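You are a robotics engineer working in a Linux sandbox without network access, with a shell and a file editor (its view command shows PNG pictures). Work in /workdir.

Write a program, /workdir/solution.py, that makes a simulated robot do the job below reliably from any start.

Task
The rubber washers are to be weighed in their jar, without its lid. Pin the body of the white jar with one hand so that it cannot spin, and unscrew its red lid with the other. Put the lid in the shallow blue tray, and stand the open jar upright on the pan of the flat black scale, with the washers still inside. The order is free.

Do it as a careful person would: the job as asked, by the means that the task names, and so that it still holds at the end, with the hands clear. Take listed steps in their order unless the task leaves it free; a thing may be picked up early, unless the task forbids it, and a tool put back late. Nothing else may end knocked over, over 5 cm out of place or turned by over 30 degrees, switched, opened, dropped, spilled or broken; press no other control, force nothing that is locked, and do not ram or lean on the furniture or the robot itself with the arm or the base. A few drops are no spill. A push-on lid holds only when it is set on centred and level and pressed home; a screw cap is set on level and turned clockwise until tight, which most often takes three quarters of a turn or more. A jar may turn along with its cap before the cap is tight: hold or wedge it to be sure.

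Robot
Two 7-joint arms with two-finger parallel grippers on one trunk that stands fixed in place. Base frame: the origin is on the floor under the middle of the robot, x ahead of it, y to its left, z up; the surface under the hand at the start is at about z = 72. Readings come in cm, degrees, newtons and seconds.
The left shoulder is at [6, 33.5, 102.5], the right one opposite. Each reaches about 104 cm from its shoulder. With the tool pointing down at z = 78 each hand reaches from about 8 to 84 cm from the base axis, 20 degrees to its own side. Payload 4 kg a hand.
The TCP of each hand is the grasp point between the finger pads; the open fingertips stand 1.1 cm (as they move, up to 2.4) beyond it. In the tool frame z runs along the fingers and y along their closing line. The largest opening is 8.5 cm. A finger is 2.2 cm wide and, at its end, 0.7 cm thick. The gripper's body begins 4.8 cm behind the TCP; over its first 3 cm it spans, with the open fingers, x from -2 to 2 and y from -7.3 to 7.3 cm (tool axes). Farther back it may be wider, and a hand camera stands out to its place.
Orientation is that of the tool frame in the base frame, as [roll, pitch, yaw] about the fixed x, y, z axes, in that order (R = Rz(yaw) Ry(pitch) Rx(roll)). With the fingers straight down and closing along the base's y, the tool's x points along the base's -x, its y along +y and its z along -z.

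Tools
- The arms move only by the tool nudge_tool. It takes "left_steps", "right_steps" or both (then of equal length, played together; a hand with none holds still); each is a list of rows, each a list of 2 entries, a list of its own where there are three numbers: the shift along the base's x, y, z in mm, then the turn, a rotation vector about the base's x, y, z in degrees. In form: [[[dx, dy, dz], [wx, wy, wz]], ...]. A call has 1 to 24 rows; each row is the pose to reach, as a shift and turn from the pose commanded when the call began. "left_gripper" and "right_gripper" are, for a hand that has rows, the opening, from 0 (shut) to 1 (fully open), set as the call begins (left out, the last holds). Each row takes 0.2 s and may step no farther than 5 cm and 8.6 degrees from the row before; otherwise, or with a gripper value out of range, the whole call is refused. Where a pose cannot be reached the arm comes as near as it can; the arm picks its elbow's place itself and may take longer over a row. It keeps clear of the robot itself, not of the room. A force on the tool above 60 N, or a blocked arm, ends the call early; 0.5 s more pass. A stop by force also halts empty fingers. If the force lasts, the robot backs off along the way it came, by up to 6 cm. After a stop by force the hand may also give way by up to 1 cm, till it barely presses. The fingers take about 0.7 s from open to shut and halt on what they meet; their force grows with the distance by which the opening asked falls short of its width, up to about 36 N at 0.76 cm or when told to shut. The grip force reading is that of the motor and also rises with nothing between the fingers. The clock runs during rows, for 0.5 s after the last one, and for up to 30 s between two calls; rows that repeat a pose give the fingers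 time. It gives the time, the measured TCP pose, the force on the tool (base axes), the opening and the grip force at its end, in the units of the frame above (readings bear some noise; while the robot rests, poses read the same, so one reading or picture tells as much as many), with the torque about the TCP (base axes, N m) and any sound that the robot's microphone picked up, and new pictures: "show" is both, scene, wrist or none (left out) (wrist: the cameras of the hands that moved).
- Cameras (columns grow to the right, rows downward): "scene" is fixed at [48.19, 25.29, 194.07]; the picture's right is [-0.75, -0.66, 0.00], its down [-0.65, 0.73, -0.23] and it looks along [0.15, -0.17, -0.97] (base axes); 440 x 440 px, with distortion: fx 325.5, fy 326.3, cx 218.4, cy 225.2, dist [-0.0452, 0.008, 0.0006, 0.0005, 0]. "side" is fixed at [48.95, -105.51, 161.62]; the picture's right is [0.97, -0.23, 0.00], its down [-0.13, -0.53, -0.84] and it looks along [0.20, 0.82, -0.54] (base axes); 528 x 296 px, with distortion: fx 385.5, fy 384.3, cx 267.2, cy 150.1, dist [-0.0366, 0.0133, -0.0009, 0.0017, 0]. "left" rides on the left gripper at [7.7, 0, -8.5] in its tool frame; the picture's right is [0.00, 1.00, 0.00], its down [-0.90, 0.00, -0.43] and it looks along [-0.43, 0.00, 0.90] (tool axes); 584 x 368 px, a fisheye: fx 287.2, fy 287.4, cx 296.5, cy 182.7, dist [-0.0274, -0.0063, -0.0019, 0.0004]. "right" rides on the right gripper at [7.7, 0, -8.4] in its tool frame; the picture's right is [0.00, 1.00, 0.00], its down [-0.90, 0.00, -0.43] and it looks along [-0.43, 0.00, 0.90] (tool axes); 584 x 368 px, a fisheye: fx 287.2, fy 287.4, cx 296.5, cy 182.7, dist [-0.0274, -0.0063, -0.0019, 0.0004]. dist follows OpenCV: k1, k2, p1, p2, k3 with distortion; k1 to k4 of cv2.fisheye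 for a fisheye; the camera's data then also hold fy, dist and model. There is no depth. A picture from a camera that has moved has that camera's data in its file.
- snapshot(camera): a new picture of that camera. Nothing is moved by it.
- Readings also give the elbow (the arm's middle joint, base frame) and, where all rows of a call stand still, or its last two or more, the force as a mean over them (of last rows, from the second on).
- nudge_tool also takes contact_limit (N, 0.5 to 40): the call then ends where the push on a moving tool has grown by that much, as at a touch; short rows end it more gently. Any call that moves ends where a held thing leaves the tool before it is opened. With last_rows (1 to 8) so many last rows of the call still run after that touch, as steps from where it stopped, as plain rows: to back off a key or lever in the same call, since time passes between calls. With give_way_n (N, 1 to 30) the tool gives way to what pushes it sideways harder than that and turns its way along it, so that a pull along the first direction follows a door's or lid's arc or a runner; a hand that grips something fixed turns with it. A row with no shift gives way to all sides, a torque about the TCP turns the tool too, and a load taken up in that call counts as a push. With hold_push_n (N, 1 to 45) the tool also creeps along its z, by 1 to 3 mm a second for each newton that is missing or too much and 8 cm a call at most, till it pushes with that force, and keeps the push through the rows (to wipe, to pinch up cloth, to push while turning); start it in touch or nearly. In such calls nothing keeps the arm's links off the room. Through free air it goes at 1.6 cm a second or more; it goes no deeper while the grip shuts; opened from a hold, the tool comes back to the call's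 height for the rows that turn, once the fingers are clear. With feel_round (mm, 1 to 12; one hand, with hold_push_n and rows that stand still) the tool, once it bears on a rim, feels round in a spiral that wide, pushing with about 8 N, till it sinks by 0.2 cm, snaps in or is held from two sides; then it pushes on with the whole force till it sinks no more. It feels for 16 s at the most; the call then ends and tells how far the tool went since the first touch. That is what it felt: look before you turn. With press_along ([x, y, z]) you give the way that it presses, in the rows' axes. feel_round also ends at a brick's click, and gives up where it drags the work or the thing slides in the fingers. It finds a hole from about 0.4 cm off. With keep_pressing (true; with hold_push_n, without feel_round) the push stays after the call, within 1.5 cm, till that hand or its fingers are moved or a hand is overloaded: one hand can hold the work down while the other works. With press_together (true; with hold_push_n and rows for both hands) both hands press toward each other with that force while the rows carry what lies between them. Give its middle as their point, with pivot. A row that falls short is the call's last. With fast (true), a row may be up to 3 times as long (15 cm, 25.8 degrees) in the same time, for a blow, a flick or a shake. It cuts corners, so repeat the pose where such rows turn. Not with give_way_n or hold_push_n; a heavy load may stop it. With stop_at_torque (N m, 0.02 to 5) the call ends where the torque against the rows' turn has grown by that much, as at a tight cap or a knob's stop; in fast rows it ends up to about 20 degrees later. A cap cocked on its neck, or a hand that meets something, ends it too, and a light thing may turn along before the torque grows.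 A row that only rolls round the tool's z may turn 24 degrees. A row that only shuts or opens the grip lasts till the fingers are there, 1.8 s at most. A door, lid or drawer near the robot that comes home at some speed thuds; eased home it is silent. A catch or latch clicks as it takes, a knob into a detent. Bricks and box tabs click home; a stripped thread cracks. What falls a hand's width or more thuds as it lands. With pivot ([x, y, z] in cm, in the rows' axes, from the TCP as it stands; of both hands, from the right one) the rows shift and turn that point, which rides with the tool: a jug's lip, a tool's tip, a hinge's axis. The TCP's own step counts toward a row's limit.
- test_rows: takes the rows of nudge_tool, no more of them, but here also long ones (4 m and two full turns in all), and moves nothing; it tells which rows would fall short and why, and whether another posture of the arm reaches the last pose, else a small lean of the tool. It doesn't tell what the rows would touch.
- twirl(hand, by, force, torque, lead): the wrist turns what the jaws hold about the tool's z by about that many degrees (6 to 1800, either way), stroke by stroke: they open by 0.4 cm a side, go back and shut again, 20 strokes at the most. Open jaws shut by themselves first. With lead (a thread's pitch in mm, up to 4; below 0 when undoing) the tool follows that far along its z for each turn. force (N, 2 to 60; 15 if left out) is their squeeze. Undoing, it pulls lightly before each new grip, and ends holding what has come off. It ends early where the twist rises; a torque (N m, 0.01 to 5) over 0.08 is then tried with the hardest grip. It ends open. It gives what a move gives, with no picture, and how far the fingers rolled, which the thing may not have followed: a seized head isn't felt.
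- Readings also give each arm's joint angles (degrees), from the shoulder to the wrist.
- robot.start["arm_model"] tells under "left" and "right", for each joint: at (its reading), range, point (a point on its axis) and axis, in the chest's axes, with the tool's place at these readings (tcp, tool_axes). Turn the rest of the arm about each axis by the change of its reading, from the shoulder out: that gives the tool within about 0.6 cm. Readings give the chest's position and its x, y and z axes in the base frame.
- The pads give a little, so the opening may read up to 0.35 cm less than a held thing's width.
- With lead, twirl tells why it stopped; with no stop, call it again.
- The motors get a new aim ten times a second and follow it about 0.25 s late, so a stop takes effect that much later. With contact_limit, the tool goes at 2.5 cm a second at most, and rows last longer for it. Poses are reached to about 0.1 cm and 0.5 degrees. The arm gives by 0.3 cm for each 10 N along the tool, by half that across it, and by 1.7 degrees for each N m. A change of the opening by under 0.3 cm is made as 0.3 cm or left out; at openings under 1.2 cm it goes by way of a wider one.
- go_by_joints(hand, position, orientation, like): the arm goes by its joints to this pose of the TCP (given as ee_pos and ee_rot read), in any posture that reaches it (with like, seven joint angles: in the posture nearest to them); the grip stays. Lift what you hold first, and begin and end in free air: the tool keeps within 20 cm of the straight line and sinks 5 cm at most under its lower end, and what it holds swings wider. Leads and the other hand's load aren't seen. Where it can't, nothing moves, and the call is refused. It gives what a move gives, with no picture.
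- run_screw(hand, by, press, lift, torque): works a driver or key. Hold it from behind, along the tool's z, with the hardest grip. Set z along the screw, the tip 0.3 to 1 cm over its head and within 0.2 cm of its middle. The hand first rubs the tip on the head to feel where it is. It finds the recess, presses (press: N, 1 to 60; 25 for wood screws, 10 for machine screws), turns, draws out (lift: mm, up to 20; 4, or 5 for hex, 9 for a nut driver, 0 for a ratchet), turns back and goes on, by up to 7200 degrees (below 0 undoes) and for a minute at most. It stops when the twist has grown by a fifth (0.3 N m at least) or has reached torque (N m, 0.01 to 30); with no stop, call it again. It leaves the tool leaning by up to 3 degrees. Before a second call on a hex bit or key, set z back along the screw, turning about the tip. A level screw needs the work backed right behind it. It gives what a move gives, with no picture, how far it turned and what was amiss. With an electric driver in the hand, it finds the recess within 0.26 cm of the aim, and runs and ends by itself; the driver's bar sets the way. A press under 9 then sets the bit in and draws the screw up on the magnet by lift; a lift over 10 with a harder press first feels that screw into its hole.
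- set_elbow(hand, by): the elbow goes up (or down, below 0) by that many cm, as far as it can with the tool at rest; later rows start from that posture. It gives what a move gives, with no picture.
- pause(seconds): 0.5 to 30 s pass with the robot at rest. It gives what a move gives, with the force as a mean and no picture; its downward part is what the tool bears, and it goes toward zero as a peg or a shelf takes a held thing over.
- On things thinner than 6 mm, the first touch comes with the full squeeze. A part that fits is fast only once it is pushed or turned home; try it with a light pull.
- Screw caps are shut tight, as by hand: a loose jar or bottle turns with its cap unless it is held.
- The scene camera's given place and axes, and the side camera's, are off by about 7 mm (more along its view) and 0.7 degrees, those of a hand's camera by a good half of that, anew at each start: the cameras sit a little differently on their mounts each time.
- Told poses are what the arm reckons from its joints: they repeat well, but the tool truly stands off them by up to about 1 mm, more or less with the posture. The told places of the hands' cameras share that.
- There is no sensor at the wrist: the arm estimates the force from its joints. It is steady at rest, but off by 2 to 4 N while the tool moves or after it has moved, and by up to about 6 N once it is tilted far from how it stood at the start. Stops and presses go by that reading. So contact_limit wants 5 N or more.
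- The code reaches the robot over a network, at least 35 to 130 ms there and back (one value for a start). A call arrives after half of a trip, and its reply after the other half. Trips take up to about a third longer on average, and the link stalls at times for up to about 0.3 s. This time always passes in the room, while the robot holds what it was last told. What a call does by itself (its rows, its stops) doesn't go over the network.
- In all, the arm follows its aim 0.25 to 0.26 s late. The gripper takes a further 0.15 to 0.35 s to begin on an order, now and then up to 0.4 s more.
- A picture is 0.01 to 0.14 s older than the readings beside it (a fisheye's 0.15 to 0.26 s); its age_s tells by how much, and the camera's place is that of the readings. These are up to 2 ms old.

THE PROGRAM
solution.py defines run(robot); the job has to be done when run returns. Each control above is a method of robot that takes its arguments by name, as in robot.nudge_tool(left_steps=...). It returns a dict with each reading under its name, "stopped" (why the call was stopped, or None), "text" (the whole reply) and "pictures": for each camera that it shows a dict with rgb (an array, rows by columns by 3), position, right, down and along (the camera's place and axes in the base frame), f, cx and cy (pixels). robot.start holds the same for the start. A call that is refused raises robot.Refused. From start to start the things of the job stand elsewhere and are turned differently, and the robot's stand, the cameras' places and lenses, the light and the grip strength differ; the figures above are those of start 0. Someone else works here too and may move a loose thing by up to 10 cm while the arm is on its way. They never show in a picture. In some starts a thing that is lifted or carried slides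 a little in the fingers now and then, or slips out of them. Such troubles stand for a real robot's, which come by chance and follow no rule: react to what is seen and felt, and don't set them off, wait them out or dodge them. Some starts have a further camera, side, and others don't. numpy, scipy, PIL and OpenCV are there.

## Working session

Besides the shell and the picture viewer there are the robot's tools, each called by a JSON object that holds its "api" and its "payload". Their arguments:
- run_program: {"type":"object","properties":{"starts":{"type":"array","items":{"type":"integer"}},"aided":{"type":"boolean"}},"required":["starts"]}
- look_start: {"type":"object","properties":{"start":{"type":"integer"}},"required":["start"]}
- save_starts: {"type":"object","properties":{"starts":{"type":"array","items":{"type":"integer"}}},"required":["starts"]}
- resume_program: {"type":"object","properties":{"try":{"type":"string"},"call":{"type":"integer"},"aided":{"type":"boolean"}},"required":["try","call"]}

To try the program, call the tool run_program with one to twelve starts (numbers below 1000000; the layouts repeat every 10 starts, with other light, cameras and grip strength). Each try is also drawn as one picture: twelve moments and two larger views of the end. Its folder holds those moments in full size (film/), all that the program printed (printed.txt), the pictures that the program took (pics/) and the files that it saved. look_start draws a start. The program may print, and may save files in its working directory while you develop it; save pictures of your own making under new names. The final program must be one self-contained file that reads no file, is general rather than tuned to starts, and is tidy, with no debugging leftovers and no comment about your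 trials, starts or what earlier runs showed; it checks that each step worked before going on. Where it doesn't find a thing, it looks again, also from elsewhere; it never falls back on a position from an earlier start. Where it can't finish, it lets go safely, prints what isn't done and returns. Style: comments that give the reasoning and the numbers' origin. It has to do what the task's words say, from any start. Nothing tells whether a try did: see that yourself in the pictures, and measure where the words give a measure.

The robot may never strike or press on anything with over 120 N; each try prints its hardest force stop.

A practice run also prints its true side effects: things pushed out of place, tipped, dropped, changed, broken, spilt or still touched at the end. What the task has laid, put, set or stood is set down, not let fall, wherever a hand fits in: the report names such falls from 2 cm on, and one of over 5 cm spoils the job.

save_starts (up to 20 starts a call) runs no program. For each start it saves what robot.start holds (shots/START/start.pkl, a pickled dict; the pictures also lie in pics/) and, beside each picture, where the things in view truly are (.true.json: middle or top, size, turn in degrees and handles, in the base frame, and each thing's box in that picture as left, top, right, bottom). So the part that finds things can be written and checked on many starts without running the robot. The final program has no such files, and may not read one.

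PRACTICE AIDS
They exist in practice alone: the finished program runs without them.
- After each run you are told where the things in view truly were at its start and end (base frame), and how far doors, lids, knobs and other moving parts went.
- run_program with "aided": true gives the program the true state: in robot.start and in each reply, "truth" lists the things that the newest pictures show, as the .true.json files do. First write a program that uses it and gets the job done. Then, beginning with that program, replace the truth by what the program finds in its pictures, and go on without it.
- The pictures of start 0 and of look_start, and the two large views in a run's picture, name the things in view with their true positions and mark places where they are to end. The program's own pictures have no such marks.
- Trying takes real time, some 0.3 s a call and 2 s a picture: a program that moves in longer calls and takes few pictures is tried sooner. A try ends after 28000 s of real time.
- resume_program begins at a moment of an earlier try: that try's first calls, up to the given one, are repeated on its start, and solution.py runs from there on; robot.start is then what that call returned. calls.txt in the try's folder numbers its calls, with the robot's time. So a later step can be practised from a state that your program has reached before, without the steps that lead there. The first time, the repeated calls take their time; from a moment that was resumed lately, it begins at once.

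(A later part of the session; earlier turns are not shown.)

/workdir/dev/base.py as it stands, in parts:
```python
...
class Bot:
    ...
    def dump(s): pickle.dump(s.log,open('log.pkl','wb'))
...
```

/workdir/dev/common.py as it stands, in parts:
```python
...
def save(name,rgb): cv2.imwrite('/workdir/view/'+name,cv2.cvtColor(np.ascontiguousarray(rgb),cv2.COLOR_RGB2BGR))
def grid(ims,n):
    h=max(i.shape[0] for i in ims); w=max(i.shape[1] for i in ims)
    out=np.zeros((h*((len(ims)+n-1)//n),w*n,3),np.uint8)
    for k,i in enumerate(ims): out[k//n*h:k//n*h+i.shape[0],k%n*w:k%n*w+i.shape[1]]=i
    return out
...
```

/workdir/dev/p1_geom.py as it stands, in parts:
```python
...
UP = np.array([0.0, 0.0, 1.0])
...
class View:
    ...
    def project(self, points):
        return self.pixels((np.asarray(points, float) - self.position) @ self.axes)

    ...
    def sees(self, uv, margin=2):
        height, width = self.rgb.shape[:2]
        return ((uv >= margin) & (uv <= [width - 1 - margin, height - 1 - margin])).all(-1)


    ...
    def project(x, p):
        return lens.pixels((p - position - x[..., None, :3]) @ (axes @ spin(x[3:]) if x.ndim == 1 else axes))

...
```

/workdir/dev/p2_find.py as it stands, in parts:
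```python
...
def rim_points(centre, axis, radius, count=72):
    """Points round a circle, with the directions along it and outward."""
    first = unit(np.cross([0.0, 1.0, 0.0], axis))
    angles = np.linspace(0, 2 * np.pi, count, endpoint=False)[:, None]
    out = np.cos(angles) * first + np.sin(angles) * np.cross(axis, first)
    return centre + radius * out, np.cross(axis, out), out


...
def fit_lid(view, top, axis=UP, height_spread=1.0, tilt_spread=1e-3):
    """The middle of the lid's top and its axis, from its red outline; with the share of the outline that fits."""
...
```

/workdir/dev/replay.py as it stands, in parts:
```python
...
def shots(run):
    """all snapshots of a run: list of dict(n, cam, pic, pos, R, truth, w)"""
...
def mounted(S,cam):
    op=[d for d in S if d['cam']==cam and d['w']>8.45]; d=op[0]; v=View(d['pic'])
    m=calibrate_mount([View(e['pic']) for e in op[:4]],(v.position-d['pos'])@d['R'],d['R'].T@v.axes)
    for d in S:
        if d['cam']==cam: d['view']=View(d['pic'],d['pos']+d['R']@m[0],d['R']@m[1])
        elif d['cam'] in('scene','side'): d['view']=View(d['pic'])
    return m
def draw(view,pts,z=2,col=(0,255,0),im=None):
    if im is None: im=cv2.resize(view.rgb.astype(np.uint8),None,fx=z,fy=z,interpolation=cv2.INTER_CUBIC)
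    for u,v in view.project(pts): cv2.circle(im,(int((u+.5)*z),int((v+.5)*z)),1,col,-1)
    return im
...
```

```bash
cd /workdir/dev; cat p8_hooks.py p8_set.py p9_debug.py; cat hook.py build.sh rep.py; ls /workdir/runs | tail -30
```

```text
def hooks(job, plan):
    left, right = job.left, job.right
    def once(name, before):
        old = getattr(job, name); state = []
        def new(*a, **k):
            if not state and before(*a, **k) is not False: state.append(1)
            return old(*a, **k)
        setattr(job, name, new)
    for kind, arg in plan:
        say('  # HOOK', kind, arg)
        if kind == 'rim':
            def f(arg=arg):
                P = job.floor.points; d = np.abs(in_tray(job.tray, P) - arg) * 20 + flat(P - left.position)
                left.fly(np.r_[P[peak(-d)][:2], 79.8], step=2); left.grip(1)
            once('lay_lid', f)
        if kind == 'taps':
            def f(arg=arg):
                P = job.floor.points; d = 50 * (job.room > 0) + 50 * (in_tray(job.tray, P) < arg) + flat(P - left.position)
                left.fly(np.r_[P[peak(-d)][:2], 79.8], step=2); left.grip(1)
            once('lay_lid', f)
        if kind == 'mouth':
            old = job.lid_gives; st = []
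            def g(lift, arg=arg, old=old, st=st):
                r = old(lift)
                if lift > 1 and r and not st:
                    st.append(1); left.go(left.position + arg * heading(60), step=1); left.grip(1)
                return r
            job.lid_gives = g
        if kind == 'jar':
            def f(arg=arg):
                places, yaw = job.beside_scale(); share, z = arg; p0, y0 = right.position, right.yaw
                right.fly(np.r_[p0[:2], 80.8], step=1.5)
                q = p0 + min(share, 1) * (places[0] - p0)
                right.fly(np.r_[q[:2], 80.8], y0 + min(share, 1) * (yaw - y0), step=1.5)
                if z > 80.9: right.fly(np.r_[q[:2], z], step=1.5)
                if share > 1:
                    q = q + (share - 1) * (pan_of(job.scale) - q); right.fly(np.r_[q[:2], z], step=1.5)
                d = pan_of(job.scale) - right.position if share >= 1 else places[0] - p0; d[2] = 0
                right.go(right.position + 4.5 * unit(d), step=1.5, right_gripper=1)
            once('carry_to_scale', f)
        if kind == 'stalejar':
            def f(*a, arg=arg): job.jar = job.jar + np.r_[arg, 0]
            once('grip_jar', f)
        if kind == 'staletray':
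            def f(arg=arg):
                job.tray = job.tray + np.r_[arg, 0, 0]; job.floor.points = job.floor.points + np.r_[arg, 0]; job.floor.low = job.floor.low + arg
            once('lay_lid', f)
        if kind == 'stalescale':
            old = job.carry_to_scale; st = []
            def g(arg=arg, old=old, st=st):
                r = old()
                if not st: st.append(1); job.scale = job.scale + np.r_[arg, 0, 0]
                return r
            job.carry_to_scale = g
_do = Job.do
def do(self):
    hooks(self, HOOKS.get(tuple(self.robot.start['left_ee_pos']), [])); _do(self)
Job.do = do
HOOKS={(43.21, 15.69, 108.07): [('rim', -1.5), ('jar', (0.4, 80.8))], (40.53, 21.79, 110.99): [('rim', 1.5), ('jar', (1, 80.8))], (43.81, 14.01, 111.24): [('taps', 6), ('jar', (1, 88))], (42.89, 16.57, 108.15): [('mouth', 2.5), ('jar', (1.6, 90.2))], (43.14, 15.94, 106.84): [('mouth', 0.7), ('stalejar', (6, -7)), ('staletray', (5, -8))], (47.34, 26.62, 103.44): [('rim', -7), ('stalescale', (-2, 4))]}


import pickle, sys, traceback
_run = run
LOG = []
TRACE = open('trace.txt', 'w')
def say(*a): print(*a, file=TRACE, flush=True)
def fmt(x):
    if isinstance(x, (np.ndarray, list, tuple)): return str(np.round(np.array(x, float), 2).tolist())
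    if isinstance(x, (float, np.floating)): return f'{x:.2f}'
    return str(x)
def note(*a):
    say('  #', *map(fmt, a)); LOG.append(('note', a, None))
class Spy:
    def __init__(s, r): s._r = r; s.start = r.start; s.Refused = r.Refused; s.seen = {}; s.n = 0; LOG.append(('start', {}, r.start)); s.tr(r.start)
    def tr(s, r):
        for t in r.get('truth') or []:
            if t['name'] in ('washer jar', 'washer jar lid', 'stock tray', 'kitchen scale pan', 'brass tap', 'wooden footstool', 'white cement pack'):
                v = (t.get('centre', t.get('top')), t.get('yaw'), t.get('tilt'))
                o = s.seen.get(t['name'])
                if o is None or np.abs(np.subtract(o[0], v[0])).max() > 0.15 or abs(o[1] or 0) - abs(v[1] or 0) > 1.5 or abs((o[1] or 0) - (v[1] or 0)) > 1.5 or o[2] != v[2]:
                    say('      TRUE', t['name'], *v); s.seen[t['name']] = v
    def __getattr__(s, name):
        def call(**kw):
            if s.n > 900: raise SystemError('too many calls')
            r = getattr(s._r, name)(**kw); s.n += 1; LOG.append((name, kw, r))
            if name in ('nudge_tool', 'go_by_joints', 'set_elbow'):
                for h in ('left', 'right'):
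                    if h + '_steps' in kw or kw.get('hand') == h:
                        say(s.n, r['time_s'], h[0], len(kw.get(h + '_steps', [])), r[h + '_ee_pos'], r[h + '_ee_rot'], 'F', r[h + '_wrist_force'], 'w', r[h + '_grip_width'], round(r[h + '_grip_force']), 'q', [round(q) for q in r[h + '_joint angles']], ('STOP ' + ('touch' if 'as much as was asked;' in r['stopped'] else r['stopped'][:250])) if r['stopped'] else '')
            if name != 'snapshot':
                extra = [k + ': ' + str(r[k])[:250] for k in r if not k.startswith(('left_', 'right_', 'chest', 'stopped', 'text', 'time_s', 'truth', 'pictures')) and 'joints allow' not in k]
                if extra: say('    EXTRA', extra)
            s.tr(r); return r
        return call
def run(robot):
    try: _run(Spy(robot))
    except Exception:
        say('CRASH', traceback.format_exc()); print('CRASH', traceback.format_exc()[-300:])
    finally:
        pickle.dump(LOG, open('log.pkl', 'wb'))
import sys,os
from common import load
H=eval(sys.argv[1]); open('p8_set.py','w').write('HOOKS='+repr({tuple(load(k)['left_ee_pos']):v for k,v in H.items()})+'\n')
os.system('sh build.sh "p9_debug.py p8_hooks.py p8_set.py"')
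cd /workdir/dev; cat p1_geom.py p2_find.py p3_arm.py p4_job.py $1 > ../solution.py; python3 -m py_compile ../solution.py
import sys,glob,re
for f in sorted(glob.glob(f'/workdir/runs/{sys.argv[1]}_*/trace.txt'),key=lambda f:int(re.search(r'start(\d+)',f)[1])):
    T=open(f).read().splitlines()
    c=lambda k:sum(k in l for l in T)
    n=max(int(l.split()[0]) for l in T if l[0].isdigit())
    print(f.split('/')[-2],n,' '.join(f'{k.strip("# ")}={c(k)}' for k,usual in(('# regrip',0),('# resync',0),('# work place',1),('# grip yaw',1),('# grip lid',5),('# room',1),('# landing',1),('# contact',1),('# fallen',0),('EXTRA',1),('CRASH',0)) if c(k)!=usual),[l[11:] for l in T if '# on pan' in l],open(f.replace('trace','printed')).read().strip()[:200].replace('The lid lies in the tray, and the open jar stands on the scale.','OK'))
    for l in T:
        if 'STOP' in l and 'STOP touch' not in l: print('    ',l[:30],l[l.find('STOP'):][:120])
011_start7
011_start9
012_start0
012_start9
013_start0
013_start10
013_start11
013_start12
013_start13
013_start14
013_start15
013_start16
013_start17
013_start18
013_start19
013_start9
014_start12
014_start14
014_start15
014_start18
014_start19
014_start9
015_start19
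015_start9
016_start20
016_start21
016_start22
016_start23
016_start24
016_start25
```

```bash
cd /workdir; grep -n "pinned\|regrip\|work place\|grip yaw" runs/016_start22/trace.txt | head -60; echo; grep -n "pinned\|regrip\|work place\|grip yaw" runs/016_start25/trace.txt | head
```

```text
18:  # grip yaw 60.00
33:  # work place [52.07, -6.9, 80.47]
47:  # pinned [52.27, -6.61, 80.93] [0.04, 0.05, 1.0] 0.71
48:  # regrip
57:  # grip yaw 60.00
68:  # work place [52.21, -7.03, 80.71]
69:  # pinned [52.93, -6.53, 80.52] [0.11, 0.04, 0.99] 0.65
70:  # work place [52.93, -5.53, 80.52]
71:  # pinned [52.57, -6.98, 80.64] [0.06, -0.02, 1.0] 0.89
72:  # work place [56.57, 1.02, 80.64]
84:  # pinned [56.95, 1.15, 80.68] [0.06, -0.02, 1.0] 0.93
85:  # regrip
92:  # grip yaw 55.00
100:  # work place [56.66, 1.15, 80.51]
112:  # pinned [56.94, 1.54, 80.38] [0.03, 0.05, 1.0] 0.62
113:  # regrip
118:  # grip yaw 55.00
127:  # work place [56.72, 1.21, 80.51]
139:  # pinned [57.03, 1.64, 80.38] [0.02, 0.06, 1.0] 0.67
140:  # regrip
145:  # grip yaw 55.00
154:  # work place [56.84, 1.26, 80.53]
166:  # pinned [57.09, 1.69, 80.36] [0.02, 0.06, 1.0] 0.68
167:  # regrip
172:  # grip yaw 55.00
180:  # work place [55.9, 1.29, 80.52]
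192:  # pinned [55.99, 1.5, 80.42] [0.01, 0.02, 1.0] 0.68
290:  # grip yaw -10.00

17:  # grip yaw 60.00
32:  # work place [55.99, 2.06, 80.24]
44:  # pinned [56.16, 2.4, 80.22] [0.03, 0.04, 1.0] 0.64
45:  # regrip
50:  # grip yaw 60.00
58:  # work place [56.01, 2.16, 80.26]
59:  # pinned [56.1, 2.45, 80.25] [0.03, 0.04, 1.0] 0.65
60:  # work place [52.1, -6.55, 80.25]
72:  # pinned [52.23, -6.33, 80.26] [0.02, 0.04, 1.0] 0.64
184:  # grip yaw 5.00
```

```bash
cd /workdir; sed -n 1,200p runs/016_start22/trace.txt | cut -c1-190
```

```text
      TRUE washer jar [64.0, -5.0, 76.0] -70.0 0
      TRUE washer jar lid [64.0, -5.0, 79.5] -70.0 0
      TRUE stock tray [55.5, 22.8, 73.7] 170.0 0
      TRUE kitchen scale pan [80.8, -36.0, 83.8] -90.0 None
      TRUE brass tap [49.3, -25.2, 73.4] -91.0 6
  # mount left [0.03, -0.29, -0.49] 0.96
  # mount right [0.37, -0.47, -1.01] 0.77
  # HOOK taps 6
  # HOOK jar (1, 88)
  # lid [63.83, -4.88, 80.3] 0.95 0.81
  # scale [79.99, -35.29, 83.8, 182.19] 0.80
  # tray [56.45, 22.76, 75.5, 169.84] 0.72 0.84
1 7.3 l 24 [43.52, 24.97, 108.14] [179.8, -24.3, -18.6] F [1.4, -1.6, 1.2] w 8.53 0 q [-9, -6, -15, 111, -9, 52, 16] 
2 8.1 l 1 [43.52, 25.48, 108.01] [-179.9, -24.9, -12.0] F [0.7, 0.4, 0.4] w 8.53 0 q [-10, -7, -18, 112, -5, 50, 6] 
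  # mount left [0.03, -0.28, -0.48] 0.97
  # tray [55.28, 22.74, 75.5, 169.97] 0.80 0.84
  # room 8.69
  # grip yaw 60.00
5 14.2 r 18 [47.73, -25.95, 108.21] [-179.9, 0.2, 60.1] F [1.0, 0.1, 1.2] w 8.53 0 q [-22, 21, -46, 80, 15, 85, 36] 
6 16.8 r 10 [59.13, -13.01, 94.34] [179.9, -68.0, 60.3] F [1.9, -5.0, 0.5] w 8.53 0 q [-50, 70, -74, 116, -3, -1, 81] 
      TRUE wooden footstool [80.8, -36.5, 77.0] -55.0 0
      TRUE white cement pack [88.8, -15.5, 75.0] None None
7 17.8 r 2 [59.16, -13.0, 88.29] [-180.0, -68.1, 60.2] F [1.9, -2.5, -0.9] w 8.53 0 q [-49, 79, -70, 116, 2, -4, 84] 
8 22.5 r 0 [59.13, -13.0, 88.34] [179.8, -67.9, 60.4] F [3.8, -2.8, 1.6] w 8.53 0 q [-23, 51, -22, 117, 76, -48, -10] 
    EXTRA ['right hand out of reach, approached as far as the arm can: row 1']
  # mount right [0.36, -0.48, -1.0] 1.00
  # lid [64.12, -4.87, 80.47] 0.98 0.96
11 25.7 r 5 [61.21, -9.93, 80.47] [179.8, -68.0, 60.4] F [3.0, -3.7, 0.6] w 8.53 0 q [-17, 64, -21, 111, 69, -48, 0] 
  # lid [64.07, -4.9, 80.47] 0.97 1.00
14 30.3 r 14 [63.81, -5.27, 76.45] [179.9, -67.9, 60.3] F [3.1, -2.5, 1.4] w 8.53 0 q [-11, 70, -22, 104, 64, -46, 2] 
  # lid [64.24, -4.66, 80.39] 0.98 0.65
17 33.5 r 1 [63.89, -5.23, 76.44] [179.9, -67.9, 60.3] F [2.9, -3.0, 1.2] w 7.79 36 q [-11, 70, -22, 103, 64, -46, 2] 
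  # work place [52.07, -6.9, 80.47]
18 34.8 r 3 [63.86, -5.26, 77.67] [179.9, -67.9, 60.2] F [2.4, -3.6, 0.6] w 7.79 36 q [-11, 68, -22, 104, 64, -46, 1] 
      TRUE washer jar [64.0, -5.0, 77.2] -70.0 0
      TRUE washer jar lid [64.0, -5.0, 80.7] -70.0 0
19 37.2 r 9 [51.91, -7.2, 78.01] [-179.7, -68.1, 59.9] F [2.7, -2.4, 6.1] w 7.85 37 q [-13, 68, -19, 126, 54, -60, 22] 
      TRUE washer jar [52.1, -6.9, 76.3] -69.0 0
      TRUE washer jar lid [52.1, -7.0, 79.8] -69.0 0
20 39.0 r 24 [51.88, -7.18, 78.06] [-179.1, -68.5, 59.4] F [1.1, -3.1, 2.8] w 7.79 37 q [-14, 68, -19, 126, 55, -60, 22] STOP touch
      TRUE washer jar [52.0, -6.9, 76.3] -69.0 1
      TRUE washer jar lid [52.0, -7.0, 79.8] -69.0 1
21 40.7 r 24 [51.9, -7.23, 78.07] [-179.2, -68.4, 59.4] F [1.6, -3.1, 3.3] w 7.79 37 q [-14, 68, -19, 126, 55, -60, 22] STOP touch
22 41.5 r 1 [51.8, -7.29, 78.32] [-179.9, -67.9, 60.1] F [2.3, -2.2, 0.1] w 7.79 37 q [-14, 67, -19, 127, 54, -59, 22] 
      TRUE washer jar [52.0, -7.0, 76.6] -69.0 0
      TRUE washer jar lid [52.0, -7.0, 80.1] -69.0 0
  # pinned [52.27, -6.61, 80.93] [0.04, 0.05, 1.0] 0.71
  # regrip
25 43.9 r 1 [51.84, -7.27, 78.36] [-180.0, -68.0, 60.1] F [2.4, -2.2, 0.6] w 8.53 0 q [-14, 67, -19, 127, 54, -59, 22] 
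      TRUE washer jar [51.8, -7.1, 76.3] -70.0 5
      TRUE washer jar lid [52.1, -7.1, 79.8] -70.0 5
26 46.4 r 10 [49.16, -12.01, 82.41] [-180.0, -68.0, 60.2] F [2.6, -3.7, 0.3] w 8.53 0 q [-22, 60, -18, 134, 62, -59, 20] 
27 47.8 r 3 [47.34, -15.01, 90.34] [180.0, -67.9, 60.1] F [3.6, -2.6, -0.3] w 8.53 0 q [-29, 45, -20, 138, 72, -55, 6] 
  # resync 0.27 0.14
28 48.5 r 1 [47.48, -15.12, 90.14] [-180.0, -68.0, 60.2] F [3.6, -2.9, 1.2] w 8.53 0 q [-29, 46, -20, 138, 72, -55, 6] 
  # lid [52.29, -7.02, 80.73] 0.98 0.93
  # grip yaw 60.00
31 50.8 r 1 [47.62, -15.22, 88.7] [-179.9, -68.0, 60.0] F [2.4, -3.7, -0.3] w 8.53 0 q [-29, 48, -19, 137, 72, -56, 9] 
  # lid [52.28, -6.98, 80.69] 0.98 0.96
34 53.5 r 5 [49.36, -12.05, 80.73] [-179.9, -68.1, 60.1] F [3.7, -2.3, 0.4] w 8.53 0 q [-22, 64, -18, 132, 62, -59, 21] 
  # lid [52.21, -7.03, 80.71] 0.98 0.99
37 58.1 r 14 [52.0, -7.4, 76.7] [-179.9, -68.0, 60.1] F [1.9, -2.2, 1.0] w 8.53 0 q [-14, 70, -19, 125, 55, -59, 23] 
      TRUE washer jar [52.1, -7.0, 76.3] -72.0 4
      TRUE washer jar lid [52.4, -7.0, 79.8] -72.0 4
  # lid [52.43, -6.99, 80.66] 0.98 0.92
40 61.1 r 1 [52.01, -7.45, 76.73] [180.0, -68.0, 60.2] F [1.9, -2.3, 1.2] w 8.02 36 q [-14, 70, -19, 125, 55, -59, 23] 
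      TRUE washer jar [52.3, -7.0, 76.2] -72.0 4
  # work place [52.21, -7.03, 80.71]
  # pinned [52.93, -6.53, 80.52] [0.11, 0.04, 0.99] 0.65
  # work place [52.93, -5.53, 80.52]
  # pinned [52.57, -6.98, 80.64] [0.06, -0.02, 1.0] 0.89
  # work place [56.57, 1.02, 80.64]
45 65.1 r 3 [52.03, -7.41, 77.97] [179.9, -68.0, 60.2] F [2.0, -2.6, -0.6] w 8.02 37 q [-14, 68, -19, 126, 55, -59, 22] 
      TRUE washer jar [52.3, -6.9, 77.5] -72.0 4
      TRUE washer jar lid [52.5, -7.0, 81.0] -72.0 4
46 67.1 r 7 [56.46, 0.64, 77.92] [180.0, -68.0, 60.1] F [2.0, -3.8, 0.8] w 8.02 36 q [-4, 68, -24, 116, 45, -53, 19] 
      TRUE washer jar [56.7, 1.1, 77.4] -72.0 4
      TRUE washer jar lid [56.9, 1.0, 80.9] -72.0 4
47 71.3 r 24 [56.48, 0.7, 76.73] [179.4, -68.1, 60.7] F [2.3, -3.3, 0.8] w 7.99 36 q [-4, 70, -23, 116, 45, -54, 20] STOP touch
      TRUE washer jar [56.7, 1.1, 76.2] -72.0 4
      TRUE washer jar lid [57.0, 1.1, 79.8] -72.0 4
48 72.8 r 13 [56.41, 0.66, 76.75] [179.2, -68.0, 60.9] F [2.0, -3.5, 1.0] w 7.99 37 q [-4, 70, -23, 116, 45, -54, 20] STOP touch
49 73.6 r 1 [56.4, 0.65, 76.74] [179.2, -68.1, 60.8] F [2.2, -3.5, 1.2] w 7.99 36 q [-4, 70, -23, 116, 45, -54, 20] 
  # pinned [56.95, 1.15, 80.68] [0.06, -0.02, 1.0] 0.93
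  # regrip
52 75.8 r 1 [56.39, 0.65, 76.72] [179.3, -68.0, 60.8] F [1.7, -3.6, 0.3] w 8.53 0 q [-4, 70, -23, 116, 45, -54, 20] 
      TRUE washer jar [56.6, 1.0, 76.0] -72.0 0
      TRUE washer jar lid [56.6, 1.0, 79.5] -72.0 0
53 78.3 r 10 [53.62, -4.1, 80.78] [179.1, -68.0, 60.9] F [2.3, -3.0, 0.3] w 8.53 0 q [-10, 64, -23, 125, 49, -55, 20] 
54 79.6 r 3 [51.88, -7.17, 88.7] [179.8, -68.1, 60.2] F [2.3, -3.6, 1.4] w 8.53 0 q [-18, 50, -27, 131, 55, -50, 11] 
  # lid [56.71, 1.16, 80.52] 0.97 0.97
  # grip yaw 55.00
57 81.8 r 1 [51.34, -6.55, 88.52] [-179.8, -68.2, 54.8] F [1.9, -4.1, 0.0] w 8.53 0 q [-11, 50, -22, 136, 44, -58, 15] 
  # lid [56.7, 1.2, 80.56] 0.97 0.96
60 84.6 r 5 [53.36, -3.7, 80.54] [-179.8, -68.4, 54.8] F [2.0, -1.3, 1.2] w 8.53 0 q [-5, 64, -20, 128, 40, -63, 22] 
  # lid [56.66, 1.15, 80.51] 0.97 1.00
63 89.2 r 14 [56.45, 0.76, 76.46] [-179.6, -68.3, 54.7] F [2.1, -2.8, -0.3] w 8.53 0 q [1, 70, -21, 118, 36, -60, 21] 
  # lid [56.87, 1.5, 80.37] 0.97 0.61
66 92.3 r 1 [56.46, 0.76, 76.48] [-179.8, -68.3, 54.8] F [2.2, -2.8, -0.2] w 7.85 37 q [1, 70, -21, 119, 36, -61, 21] 
  # work place [56.66, 1.15, 80.51]
67 93.5 r 3 [56.44, 0.74, 77.7] [-179.7, -68.3, 54.7] F [2.3, -3.7, -0.1] w 7.85 37 q [0, 68, -21, 119, 36, -60, 21] 
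      TRUE washer jar [56.7, 1.0, 77.2] -72.0 0
      TRUE washer jar lid [56.7, 1.0, 80.7] -72.0 0
68 94.3 r 1 [56.48, 0.74, 77.63] [-179.9, -68.3, 59.9] F [2.6, -2.7, -0.5] w 7.85 36 q [-2, 68, -21, 116, 45, -55, 17] 
      TRUE washer jar [56.7, 1.0, 77.1] -67.0 0
      TRUE washer jar lid [56.7, 1.0, 80.7] -67.0 0
69 98.1 r 24 [56.49, 0.79, 76.48] [-179.9, -68.3, 59.8] F [2.7, -3.1, 2.2] w 7.85 37 q [-2, 70, -21, 116, 45, -56, 18] STOP touch
      TRUE washer jar [56.7, 1.1, 76.0] -67.0 0
      TRUE washer jar lid [56.7, 1.1, 79.5] -67.0 0
70 99.6 r 12 [56.49, 0.79, 76.48] [-179.9, -68.3, 59.8] F [2.7, -3.3, 2.2] w 7.85 36 q [-2, 70, -21, 116, 45, -56, 18] STOP touch
71 100.4 r 1 [56.49, 0.79, 76.48] [-179.9, -68.3, 59.8] F [2.7, -3.3, 2.1] w 7.85 36 q [-2, 70, -21, 116, 45, -56, 18] 
  # pinned [56.94, 1.54, 80.38] [0.03, 0.05, 1.0] 0.62
  # regrip
74 102.8 r 1 [56.49, 0.79, 76.48] [-179.8, -68.3, 59.8] F [2.7, -3.4, 1.6] w 8.53 0 q [-2, 70, -21, 116, 45, -56, 18] 
75 105.3 r 10 [53.72, -3.98, 80.47] [-179.9, -68.3, 59.9] F [2.2, -2.9, 0.3] w 8.53 0 q [-9, 64, -20, 124, 50, -57, 18] 
76 106.6 r 3 [51.94, -7.03, 88.47] [-179.8, -68.0, 59.7] F [2.8, -3.7, -0.1] w 8.53 0 q [-16, 50, -24, 131, 55, -52, 9] 
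  # lid [56.78, 1.22, 80.51] 0.97 0.96
  # grip yaw 55.00
79 108.6 r 1 [51.92, -7.03, 88.48] [-179.9, -68.1, 59.8] F [2.4, -3.5, 0.5] w 8.53 0 q [-16, 50, -24, 131, 55, -52, 10] 
80 109.4 r 1 [51.46, -6.51, 88.5] [-179.7, -68.1, 54.9] F [2.8, -3.9, -0.3] w 8.53 0 q [-10, 49, -21, 135, 45, -58, 14] 
  # lid [56.78, 1.26, 80.53] 0.97 0.97
83 112.2 r 5 [53.41, -3.64, 80.51] [-179.6, -68.2, 54.6] F [2.6, -3.0, 0.4] w 8.53 0 q [-4, 64, -19, 128, 40, -64, 21] 
  # lid [56.72, 1.21, 80.51] 0.97 1.00
86 116.8 r 14 [56.5, 0.84, 76.43] [-179.6, -68.1, 54.5] F [1.9, -3.4, -0.3] w 8.53 0 q [1, 70, -20, 118, 36, -61, 20] 
  # lid [56.95, 1.58, 80.36] 0.98 0.68
89 119.9 r 1 [56.55, 0.81, 76.52] [-179.7, -68.2, 54.6] F [1.8, -3.4, -0.4] w 7.92 37 q [1, 70, -20, 118, 36, -61, 20] 
  # work place [56.72, 1.21, 80.51]
90 121.2 r 3 [56.52, 0.88, 77.75] [-179.7, -68.1, 54.6] F [2.1, -3.6, -1.2] w 7.92 37 q [1, 68, -20, 119, 36, -60, 20] 
      TRUE washer jar [56.8, 1.1, 77.2] -68.0 0
      TRUE washer jar lid [56.8, 1.1, 80.8] -68.0 0
91 122.0 r 1 [56.48, 0.91, 77.67] [-179.7, -68.2, 59.6] F [2.3, -2.6, -0.7] w 7.92 37 q [-1, 68, -20, 116, 45, -56, 16] 
      TRUE washer jar [56.7, 1.2, 77.2] -63.0 0
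      TRUE washer jar lid [56.7, 1.2, 80.7] -63.0 0
92 125.8 r 24 [56.6, 0.84, 76.5] [-179.8, -68.2, 59.7] F [2.4, -3.5, 2.1] w 7.92 37 q [-1, 69, -20, 115, 45, -56, 17] STOP touch
      TRUE washer jar [56.8, 1.2, 76.0] -63.0 0
      TRUE washer jar lid [56.8, 1.2, 79.5] -63.0 0
93 127.4 r 12 [56.6, 0.83, 76.5] [-179.8, -68.2, 59.7] F [2.5, -3.3, 1.9] w 7.92 37 q [-1, 69, -20, 115, 45, -56, 17] STOP touch
94 128.2 r 1 [56.6, 0.83, 76.5] [-179.8, -68.2, 59.7] F [2.4, -3.4, 1.8] w 7.92 37 q [-1, 69, -20, 115, 45, -56, 17] 
  # pinned [57.03, 1.64, 80.38] [0.02, 0.06, 1.0] 0.67
  # regrip
97 130.6 r 1 [56.6, 0.83, 76.5] [-179.8, -68.2, 59.7] F [2.3, -3.4, 1.4] w 8.53 0 q [-1, 69, -20, 115, 45, -56, 17] 
98 133.2 r 10 [53.8, -3.99, 80.48] [-179.9, -68.1, 59.7] F [3.7, -3.1, 0.0] w 8.53 0 q [-8, 63, -20, 124, 50, -58, 17] 
99 134.4 r 3 [51.98, -6.95, 88.54] [-179.9, -68.0, 59.7] F [1.6, -2.2, 2.0] w 8.53 0 q [-15, 50, -23, 131, 55, -53, 9] 
  # lid [56.89, 1.27, 80.52] 0.97 0.96
  # grip yaw 55.00
102 136.4 r 1 [52.03, -6.93, 88.45] [-179.8, -68.1, 59.7] F [2.1, -2.2, 1.8] w 8.53 0 q [-15, 50, -23, 131, 55, -53, 9] 
103 137.3 r 1 [51.58, -6.47, 88.55] [-179.7, -68.2, 54.8] F [3.2, -3.1, 2.1] w 8.53 0 q [-9, 49, -20, 135, 45, -59, 13] 
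  # lid [56.91, 1.29, 80.52] 0.96 0.97
106 140.1 r 5 [53.52, -3.63, 80.48] [-179.7, -68.3, 54.8] F [2.7, -1.6, -0.2] w 8.53 0 q [-4, 64, -18, 128, 41, -64, 20] 
  # lid [56.84, 1.26, 80.53] 0.97 1.00
109 144.8 r 14 [56.64, 0.93, 76.53] [-179.5, -68.3, 54.7] F [3.3, -3.7, 0.6] w 8.53 0 q [2, 69, -19, 118, 37, -61, 19] 
  # lid [56.91, 1.43, 80.42] 0.98 0.67
112 147.7 r 1 [56.63, 0.9, 76.55] [-179.6, -68.3, 54.7] F [3.2, -3.7, 0.6] w 7.99 37 q [2, 69, -19, 118, 37, -61, 19] 
  # work place [56.84, 1.26, 80.53]
113 148.9 r 3 [56.62, 0.85, 77.74] [-179.6, -68.2, 54.7] F [2.6, -4.0, 0.2] w 7.99 37 q [2, 68, -20, 119, 36, -60, 19] 
      TRUE washer jar [56.8, 1.1, 77.2] -63.0 0
      TRUE washer jar lid [56.8, 1.1, 80.7] -63.0 0
114 149.7 r 1 [56.65, 0.83, 77.77] [-179.7, -68.3, 59.5] F [2.7, -2.9, 0.6] w 7.99 36 q [-1, 67, -20, 116, 45, -56, 15] 
      TRUE washer jar [56.8, 1.1, 77.2] -58.0 0
      TRUE washer jar lid [56.8, 1.1, 80.7] -58.0 0
115 153.6 r 24 [56.71, 0.89, 76.54] [-179.7, -68.3, 59.4] F [2.5, -3.9, 2.2] w 7.99 36 q [0, 69, -19, 115, 45, -57, 15] STOP touch
      TRUE washer jar [56.9, 1.1, 76.0] -58.0 0
      TRUE washer jar lid [56.9, 1.1, 79.5] -58.0 0
116 155.2 r 13 [56.68, 0.89, 76.54] [-179.7, -68.3, 59.4] F [2.2, -3.5, 2.2] w 7.99 37 q [0, 69, -19, 115, 45, -57, 15] STOP touch
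117 156.0 r 1 [56.68, 0.89, 76.54] [-179.7, -68.3, 59.4] F [2.0, -3.7, 1.9] w 7.99 37 q [0, 69, -19, 115, 45, -57, 15] 
  # pinned [57.09, 1.69, 80.36] [0.02, 0.06, 1.0] 0.68
  # regrip
120 158.4 r 1 [56.68, 0.88, 76.54] [-179.7, -68.3, 59.4] F [2.0, -3.6, 1.5] w 8.53 0 q [0, 69, -19, 115, 45, -57, 15] 
121 161.0 r 10 [53.89, -3.89, 80.54] [-179.7, -68.2, 59.4] F [3.7, -1.7, 1.3] w 8.53 0 q [-6, 63, -18, 124, 50, -59, 16] 
122 162.2 r 3 [52.14, -6.92, 88.58] [-179.7, -68.1, 59.4] F [3.3, -3.4, 1.6] w 8.53 0 q [-13, 49, -21, 131, 56, -54, 8] 
  # lid [56.94, 1.26, 80.54] 0.97 0.94
  # grip yaw 55.00
125 164.2 r 1 [51.62, -6.52, 88.58] [-179.9, -67.9, 54.7] F [2.5, -2.5, 0.5] w 8.53 0 q [-8, 48, -18, 135, 45, -60, 12] 
  # lid [56.99, 1.29, 80.54] 0.97 0.97
128 167.0 r 5 [53.64, -3.62, 80.46] [-179.9, -67.9, 54.7] F [2.3, -2.3, 0.5] w 8.53 0 q [-2, 63, -16, 128, 40, -65, 19] 
  # lid [56.9, 1.29, 80.52] 0.97 1.00
131 171.6 r 14 [56.66, 0.92, 76.54] [-179.8, -67.9, 54.6] F [2.1, -2.5, 0.3] w 8.53 0 q [3, 69, -18, 118, 36, -62, 18] 
  # lid [56.99, 1.43, 80.43] 0.97 0.64
134 174.5 r 1 [56.64, 0.92, 76.54] [-180.0, -67.9, 54.7] F [2.2, -2.7, 0.3] w 7.96 36 q [4, 69, -18, 118, 36, -62, 18] 
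  # work place [55.9, 1.29, 80.52]
135 175.8 r 3 [56.69, 0.88, 77.72] [-179.9, -67.8, 54.7] F [2.9, -3.1, -1.6] w 7.96 36 q [3, 67, -18, 119, 36, -61, 17] 
      TRUE washer jar [56.9, 1.1, 77.2] -58.0 0
      TRUE washer jar lid [56.9, 1.1, 80.7] -58.0 0
136 176.6 r 1 [55.71, 0.94, 77.73] [179.7, -67.9, 60.4] F [3.0, -2.2, 0.5] w 7.96 36 q [1, 67, -18, 118, 45, -58, 15] 
      TRUE washer jar [55.9, 1.2, 77.2] -53.0 0
      TRUE washer jar lid [55.9, 1.2, 80.7] -53.0 0
137 180.4 r 24 [55.74, 0.96, 76.53] [179.9, -67.9, 60.1] F [2.7, -2.9, 1.8] w 7.96 36 q [1, 68, -18, 117, 45, -58, 16] STOP touch
      TRUE washer jar [55.9, 1.2, 76.0] -53.0 0
      TRUE washer jar lid [55.9, 1.2, 79.5] -53.0 0
138 182.0 r 13 [55.73, 0.96, 76.53] [179.9, -67.9, 60.1] F [2.8, -3.0, 1.7] w 7.96 36 q [1, 68, -18, 117, 45, -58, 16] STOP touch
139 182.8 r 1 [55.73, 0.96, 76.53] [179.9, -67.9, 60.1] F [2.6, -3.1, 1.5] w 7.96 36 q [1, 68, -18, 117, 45, -58, 16] 
  # pinned [55.99, 1.5, 80.42] [0.01, 0.02, 1.0] 0.68
142 187.3 l 13 [59.07, 6.81, 92.47] [-179.8, 25.0, 60.0] F [-0.6, -1.2, 0.8] w 8.53 0 q [5, 50, -20, 59, -9, 78, -77] 
  # lid [55.95, 1.26, 80.35] 0.98 0.96
145 190.1 l 5 [56.03, 1.29, 82.56] [-179.9, 25.2, 24.9] F [-0.6, -0.6, 2.0] w 8.53 0 q [16, 66, -23, 45, 1, 87, -53] 
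  # grip lid [55.92, 1.29, 80.31] 0.99 0
148 193.1 l 6 [55.93, 1.36, 80.32] [-179.9, 25.3, 25.1] F [-0.2, -0.3, 1.9] w 8.53 0 q [15, 67, -22, 47, 1, 84, -53] 
149 195.0 l 1 [55.98, 1.31, 80.42] [179.9, 25.2, 25.0] F [-0.7, -0.4, 4.3] w 7.92 37 q [15, 67, -22, 47, 1, 84, -53] 
150 197.6 l 10 [55.95, 1.3, 80.5] [-180.0, 25.3, 95.1] F [-0.8, -2.6, 4.3] w 7.92 37 q [12, 48, -15, 90, -21, 34, -99] 
      TRUE washer jar lid [55.9, 1.2, 79.6] 17.0 0
```

```bash
cd /workdir/dev; cat replay.py common.py; ls /workdir/runs/016_start22 /workdir/runs/016_start22/pics | head -80; grep -h "# pinned" /workdir/runs/01[3456]_*/trace.txt
```

```text
import pickle
from common import *
exec(open('/workdir/dev/p1_geom.py').read()+open('/workdir/dev/p2_find.py').read())
def shots(run):
    """all snapshots of a run: list of dict(n, cam, pic, pos, R, truth, w)"""
    L=pickle.load(open(f'/workdir/runs/{run}/log.pkl','rb')); out=[]; last=None; n=0; tr={}
    for name,kw,r in L:
        if name in('note','start'): continue
        n+=1
        if 'left_ee_pos' in r: last=r
        for t in r.get('truth') or []: tr={**tr,t['name']:t}
        if name=='snapshot':
            c=kw['camera']; d=dict(n=n,cam=c,pic=r['pictures'][c],truth=tr)
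            if c in('left','right') and last:
                d['pos']=np.array(last[c+'_ee_pos']); d['R']=Rotation.from_euler('xyz',last[c+'_ee_rot'],degrees=True).as_matrix(); d['w']=last[c+'_grip_width']
            out.append(d)
    return out
def mounted(S,cam):
    op=[d for d in S if d['cam']==cam and d['w']>8.45]; d=op[0]; v=View(d['pic'])
    m=calibrate_mount([View(e['pic']) for e in op[:4]],(v.position-d['pos'])@d['R'],d['R'].T@v.axes)
    for d in S:
        if d['cam']==cam: d['view']=View(d['pic'],d['pos']+d['R']@m[0],d['R']@m[1])
        elif d['cam'] in('scene','side'): d['view']=View(d['pic'])
    return m
def draw(view,pts,z=2,col=(0,255,0),im=None):
    if im is None: im=cv2.resize(view.rgb.astype(np.uint8),None,fx=z,fy=z,interpolation=cv2.INTER_CUBIC)
    for u,v in view.project(pts): cv2.circle(im,(int((u+.5)*z),int((v+.5)*z)),1,col,-1)
    return im
def note(*a): pass
def first_views(run):
    s=pickle.load(open(f'/workdir/runs/{run}/log.pkl','rb'))[0][2]; out=[]
    for h in ('right','left'):
        c=s['pictures'][h]; v=View(c)
        R=Rotation.from_euler('xyz',s[h+'_ee_rot'],degrees=True).as_matrix(); p=np.array(s[h+'_ee_pos'])
        pos,ax=calibrate_mount([v],(v.position-p)@R,R.T@v.axes)[:2]; out.append(View(c,p+R@pos,R@ax))
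    return out+[View(s['pictures'][c]) for c in ('scene','side') if c in s['pictures']]
import pickle,json,glob,numpy as np,cv2
def load(i): return pickle.load(open(f'/workdir/shots/{i}/start.pkl','rb'))
def truth(i):
    seen={}
    for f in sorted(glob.glob(f'/workdir/shots/{i}/pics/*.true.json')):
        for t in json.load(open(f))['things']: seen[t['name']]=t
    return seen
def save(name,rgb): cv2.imwrite('/workdir/view/'+name,cv2.cvtColor(np.ascontiguousarray(rgb),cv2.COLOR_RGB2BGR))
def grid(ims,n):
    h=max(i.shape[0] for i in ims); w=max(i.shape[1] for i in ims)
    out=np.zeros((h*((len(ims)+n-1)//n),w*n,3),np.uint8)
    for k,i in enumerate(ims): out[k//n*h:k//n*h+i.shape[0],k%n*w:k%n*w+i.shape[1]]=i
    return out
def project(cam,P):
    P=np.atleast_2d(P)-cam['position']
    x,y,z=P@cam['right'],P@cam['down'],P@cam['along']
    d=cam['dist']
    if cam['model']=='fisheye':
        r=np.hypot(x,y); th=np.arctan2(r,z); t2=th*th
        s=th*(1+t2*(d[0]+t2*(d[1]+t2*(d[2]+t2*d[3]))))/np.maximum(r,1e-9)
        u,v=x*s,y*s
    else:
        a,b=x/z,y/z; r2=a*a+b*b; k=1+r2*(d[0]+r2*(d[1]+r2*d[4]))
        u=a*k+2*d[2]*a*b+d[3]*(r2+2*a*a); v=b*k+d[2]*(r2+2*b*b)+2*d[3]*a*b
    return np.stack([cam['f']*u+cam['cx'],cam['fy']*v+cam['cy']],-1)
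def rd(p): return cv2.cvtColor(cv2.imread(p),cv2.COLOR_BGR2RGB)
def sheet(run,names,n=3,out='s.png',z=1):
    ims=[]
    for k in names:
        im=rd(f'/workdir/runs/{run}/pics/{k}.png')
        if z!=1: im=cv2.resize(im,None,fx=z,fy=z,interpolation=cv2.INTER_AREA if z<1 else cv2.INTER_CUBIC)
        cv2.putText(im,k,(3,14),0,.5,(255,255,0),1); ims.append(im)
    save(out,grid(ims,n))
/workdir/runs/016_start22:
calls.txt
film
film.png
log.pkl
pics
printed.txt
solution.py
trace.txt

/workdir/runs/016_start22/pics:
000_left.json
000_left.png
000_right.json
000_right.png
000_scene.json
000_scene.png
000_side.json
000_side.png
005_left.json
005_left.png
013_right.json
013_right.png
016_right.json
016_right.png
020_right.json
020_right.png
030_right.json
030_right.png
037_right.json
037_right.png
040_right.json
040_right.png
044_right.json
044_right.png
048_right.json
048_right.png
051_right.json
051_right.png
053_right.json
053_right.png
062_right.json
062_right.png
068_right.json
068_right.png
071_right.json
071_right.png
075_right.json
075_right.png
079_right.json
079_right.png
088_right.json
088_right.png
094_right.json
094_right.png
098_right.json
098_right.png
102_right.json
102_right.png
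105_right.json
105_right.png
115_right.json
115_right.png
121_right.json
121_right.png
125_right.json
125_right.png
128_right.json
128_right.png
132_right.json
132_right.png
141_right.json
141_right.png
147_right.json
147_right.png
150_right.json
150_right.png
153_right.json
153_right.png
157_right.json
  # pinned [53.2, -4.66, 80.81] [0.02, 0.03, 1.0] 0.64
  # pinned [49.37, 5.62, 80.32] [0.03, 0.04, 1.0] 0.62
  # pinned [53.16, -4.7, 80.88] [0.02, 0.03, 1.0] 0.64
  # pinned [49.35, 6.6, 80.37] [0.02, 0.03, 1.0] 0.62
  # pinned [59.29, 5.26, 80.37] [0.03, 0.03, 1.0] 0.65
  # pinned [55.07, -0.04, 80.43] [0.0, -0.01, 1.0] 0.83
  # pinned [49.96, -10.07, 80.87] [-0.01, -0.03, 1.0] 0.83
  # pinned [49.96, -10.07, 80.87] [-0.01, -0.03, 1.0] 0.82
  # pinned [48.25, -12.81, 80.43] [0.0, -0.02, 1.0] 0.83
  # pinned [52.28, -2.58, 81.0] [0.01, 0.04, 1.0] 0.65
  # pinned [45.49, -7.19, 80.57] [0.02, 0.03, 1.0] 0.64
  # pinned [45.32, -7.95, 80.61] [-0.05, -0.08, 1.0] 0.82
  # pinned [45.1, -7.91, 80.88] [0.02, 0.05, 1.0] 0.69
  # pinned [44.21, -7.96, 80.36] [0.01, 0.03, 1.0] 0.64
  # pinned [57.13, -0.75, 80.35] [0.01, 0.03, 1.0] 0.65
  # pinned [54.19, -1.82, 80.73] [0.02, 0.03, 1.0] 0.65
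  # pinned [57.09, 4.06, 80.38] [-0.01, -0.01, 1.0] 0.83
  # pinned [54.04, -0.8, 80.51] [-0.0, -0.01, 1.0] 0.76
  # pinned [54.58, -0.57, 80.4] [-0.0, -0.01, 1.0] 0.85
  # pinned [56.29, 2.33, 80.38] [0.02, 0.03, 1.0] 0.62
  # pinned [54.22, -2.75, 80.62] [0.03, 0.03, 1.0] 0.64
  # pinned [54.98, -0.08, 80.41] [0.0, -0.01, 1.0] 0.86
  # pinned [52.03, -3.02, 80.86] [-0.01, -0.01, 1.0] 0.81
  # pinned [52.03, -3.02, 80.87] [-0.01, -0.01, 1.0] 0.82
  # pinned [50.99, 5.96, 80.36] [-0.02, -0.02, 1.0] 0.83
  # pinned [54.2, -0.75, 80.7] [0.02, 0.03, 1.0] 0.64
  # pinned [54.01, -0.77, 80.78] [0.01, 0.01, 1.0] 0.68
  # pinned [49.05, -7.66, 80.41] [0.01, 0.01, 1.0] 0.68
  # pinned [56.12, 2.05, 80.41] [-0.0, -0.01, 1.0] 0.86
  # pinned [54.22, -1.77, 80.67] [0.02, 0.02, 1.0] 0.65
  # pinned [56.29, 2.23, 80.38] [0.02, 0.03, 1.0] 0.64
  # pinned [54.21, -2.73, 80.6] [0.03, 0.02, 1.0] 0.65
  # pinned [57.0, 6.09, 80.33] [-0.01, -0.02, 1.0] 0.82
  # pinned [59.0, 4.98, 80.35] [-0.0, -0.01, 1.0] 0.81
  # pinned [52.27, -6.61, 80.93] [0.04, 0.05, 1.0] 0.71
  # pinned [52.93, -6.53, 80.52] [0.11, 0.04, 0.99] 0.65
  # pinned [52.57, -6.98, 80.64] [0.06, -0.02, 1.0] 0.89
  # pinned [56.95, 1.15, 80.68] [0.06, -0.02, 1.0] 0.93
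  # pinned [56.94, 1.54, 80.38] [0.03, 0.05, 1.0] 0.62
  # pinned [57.03, 1.64, 80.38] [0.02, 0.06, 1.0] 0.67
  # pinned [57.09, 1.69, 80.36] [0.02, 0.06, 1.0] 0.68
  # pinned [55.99, 1.5, 80.42] [0.01, 0.02, 1.0] 0.68
  # pinned [59.04, 0.04, 80.45] [-0.01, -0.02, 1.0] 0.83
  # pinned [54.25, -1.72, 80.67] [0.03, 0.03, 1.0] 0.64
  # pinned [56.16, 2.4, 80.22] [0.03, 0.04, 1.0] 0.64
  # pinned [56.1, 2.45, 80.25] [0.03, 0.04, 1.0] 0.65
  # pinned [52.23, -6.33, 80.26] [0.02, 0.04, 1.0] 0.64
```

```bash
cd /workdir/dev; cat > t1.py <<'E'
from replay import *
ims=[]
for run,n in (('016_start22',73),('016_start25',None),('016_start23',None),('016_start21',None)):
    S=shots(run); mounted(S,'right')
    c=[d for d in S if d['cam']=='right' and d['w']<8.2]
    d=[e for e in c if e['n']==n][0] if n else c[0]
    t=d['truth']['washer jar lid']; T=np.array(t['centre'])+[0,0,.8]
    top,axis,ag=fit_lid(d['view'],T,tilt_spread=0.05)
    print(run,d['n'],T,top.round(2),axis.round(3),ag)
    im=draw(d['view'],rim_points(T,UP,4)[0],z=1); im=draw(d['view'],rim_points(top,axis,4)[0],z=1,col=(0,255,255),im=im)
    im=draw(d['view'],rim_points(top-1.6*axis,axis,4)[0],z=1,col=(0,0,255),im=im)
    ims.append(im)
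save('s.png',grid(ims,2))
E
python3 t1.py
```

```text
016_start22 73 [56.7  1.1 80.3] [56.93  1.55 80.37] [0.026 0.049 0.998] 0.6111111111111112
016_start25 24 [56.   2.1 80.3] [56.18  2.4  80.22] [0.032 0.04  0.999] 0.6388888888888888
016_start23 24 [59.   0.  80.3] [5.904e+01 4.000e-02 8.046e+01] [-0.011 -0.018  1.   ] 0.8333333333333334
016_start21 19 [59.   5.  80.3] [58.99  4.99 80.34] [-0.005 -0.012  1.   ] 0.8055555555555556
```

View /workdir/view/s.png

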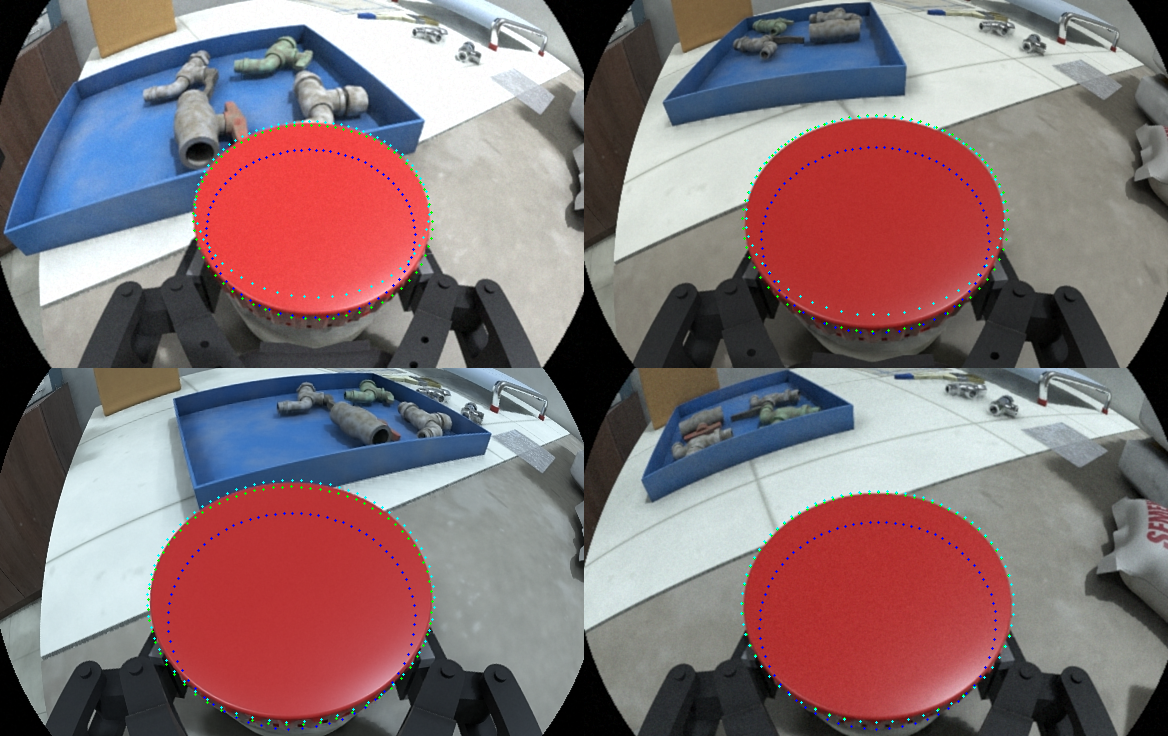

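```bash
cd /workdir/dev; cat > collect.py <<'E'
from replay import *
import os
out=[]
for r in sorted(glob.glob('/workdir/runs/01[3456]_*')):
    run=os.path.basename(r)
    S=shots(run); mounted(S,'right'); mounted(S,'left')
    for d in S:
        if d['cam'] in('left','right') and 'washer jar lid' in d['truth']:
            v=d['view']; t=d['truth']['washer jar lid']; T=np.array(t['centre'])
            if np.linalg.norm(T-v.position)<32 and v.sees(v.project(T),30):
                out.append(dict(run=run,n=d['n'],cam=d['cam'],pic=d['pic'],position=v.position,axes=v.axes,lid=t,jar=d['truth'].get('washer jar'),w=d['w'],pos=d['pos'],R=d['R']))
pickle.dump(out,open('lidviews.pkl','wb')); print(len(out))
E
time python3 collect.py
```

```text
502
real	0m28.518s
user	0m25.780s
sys	0m2.217s
```

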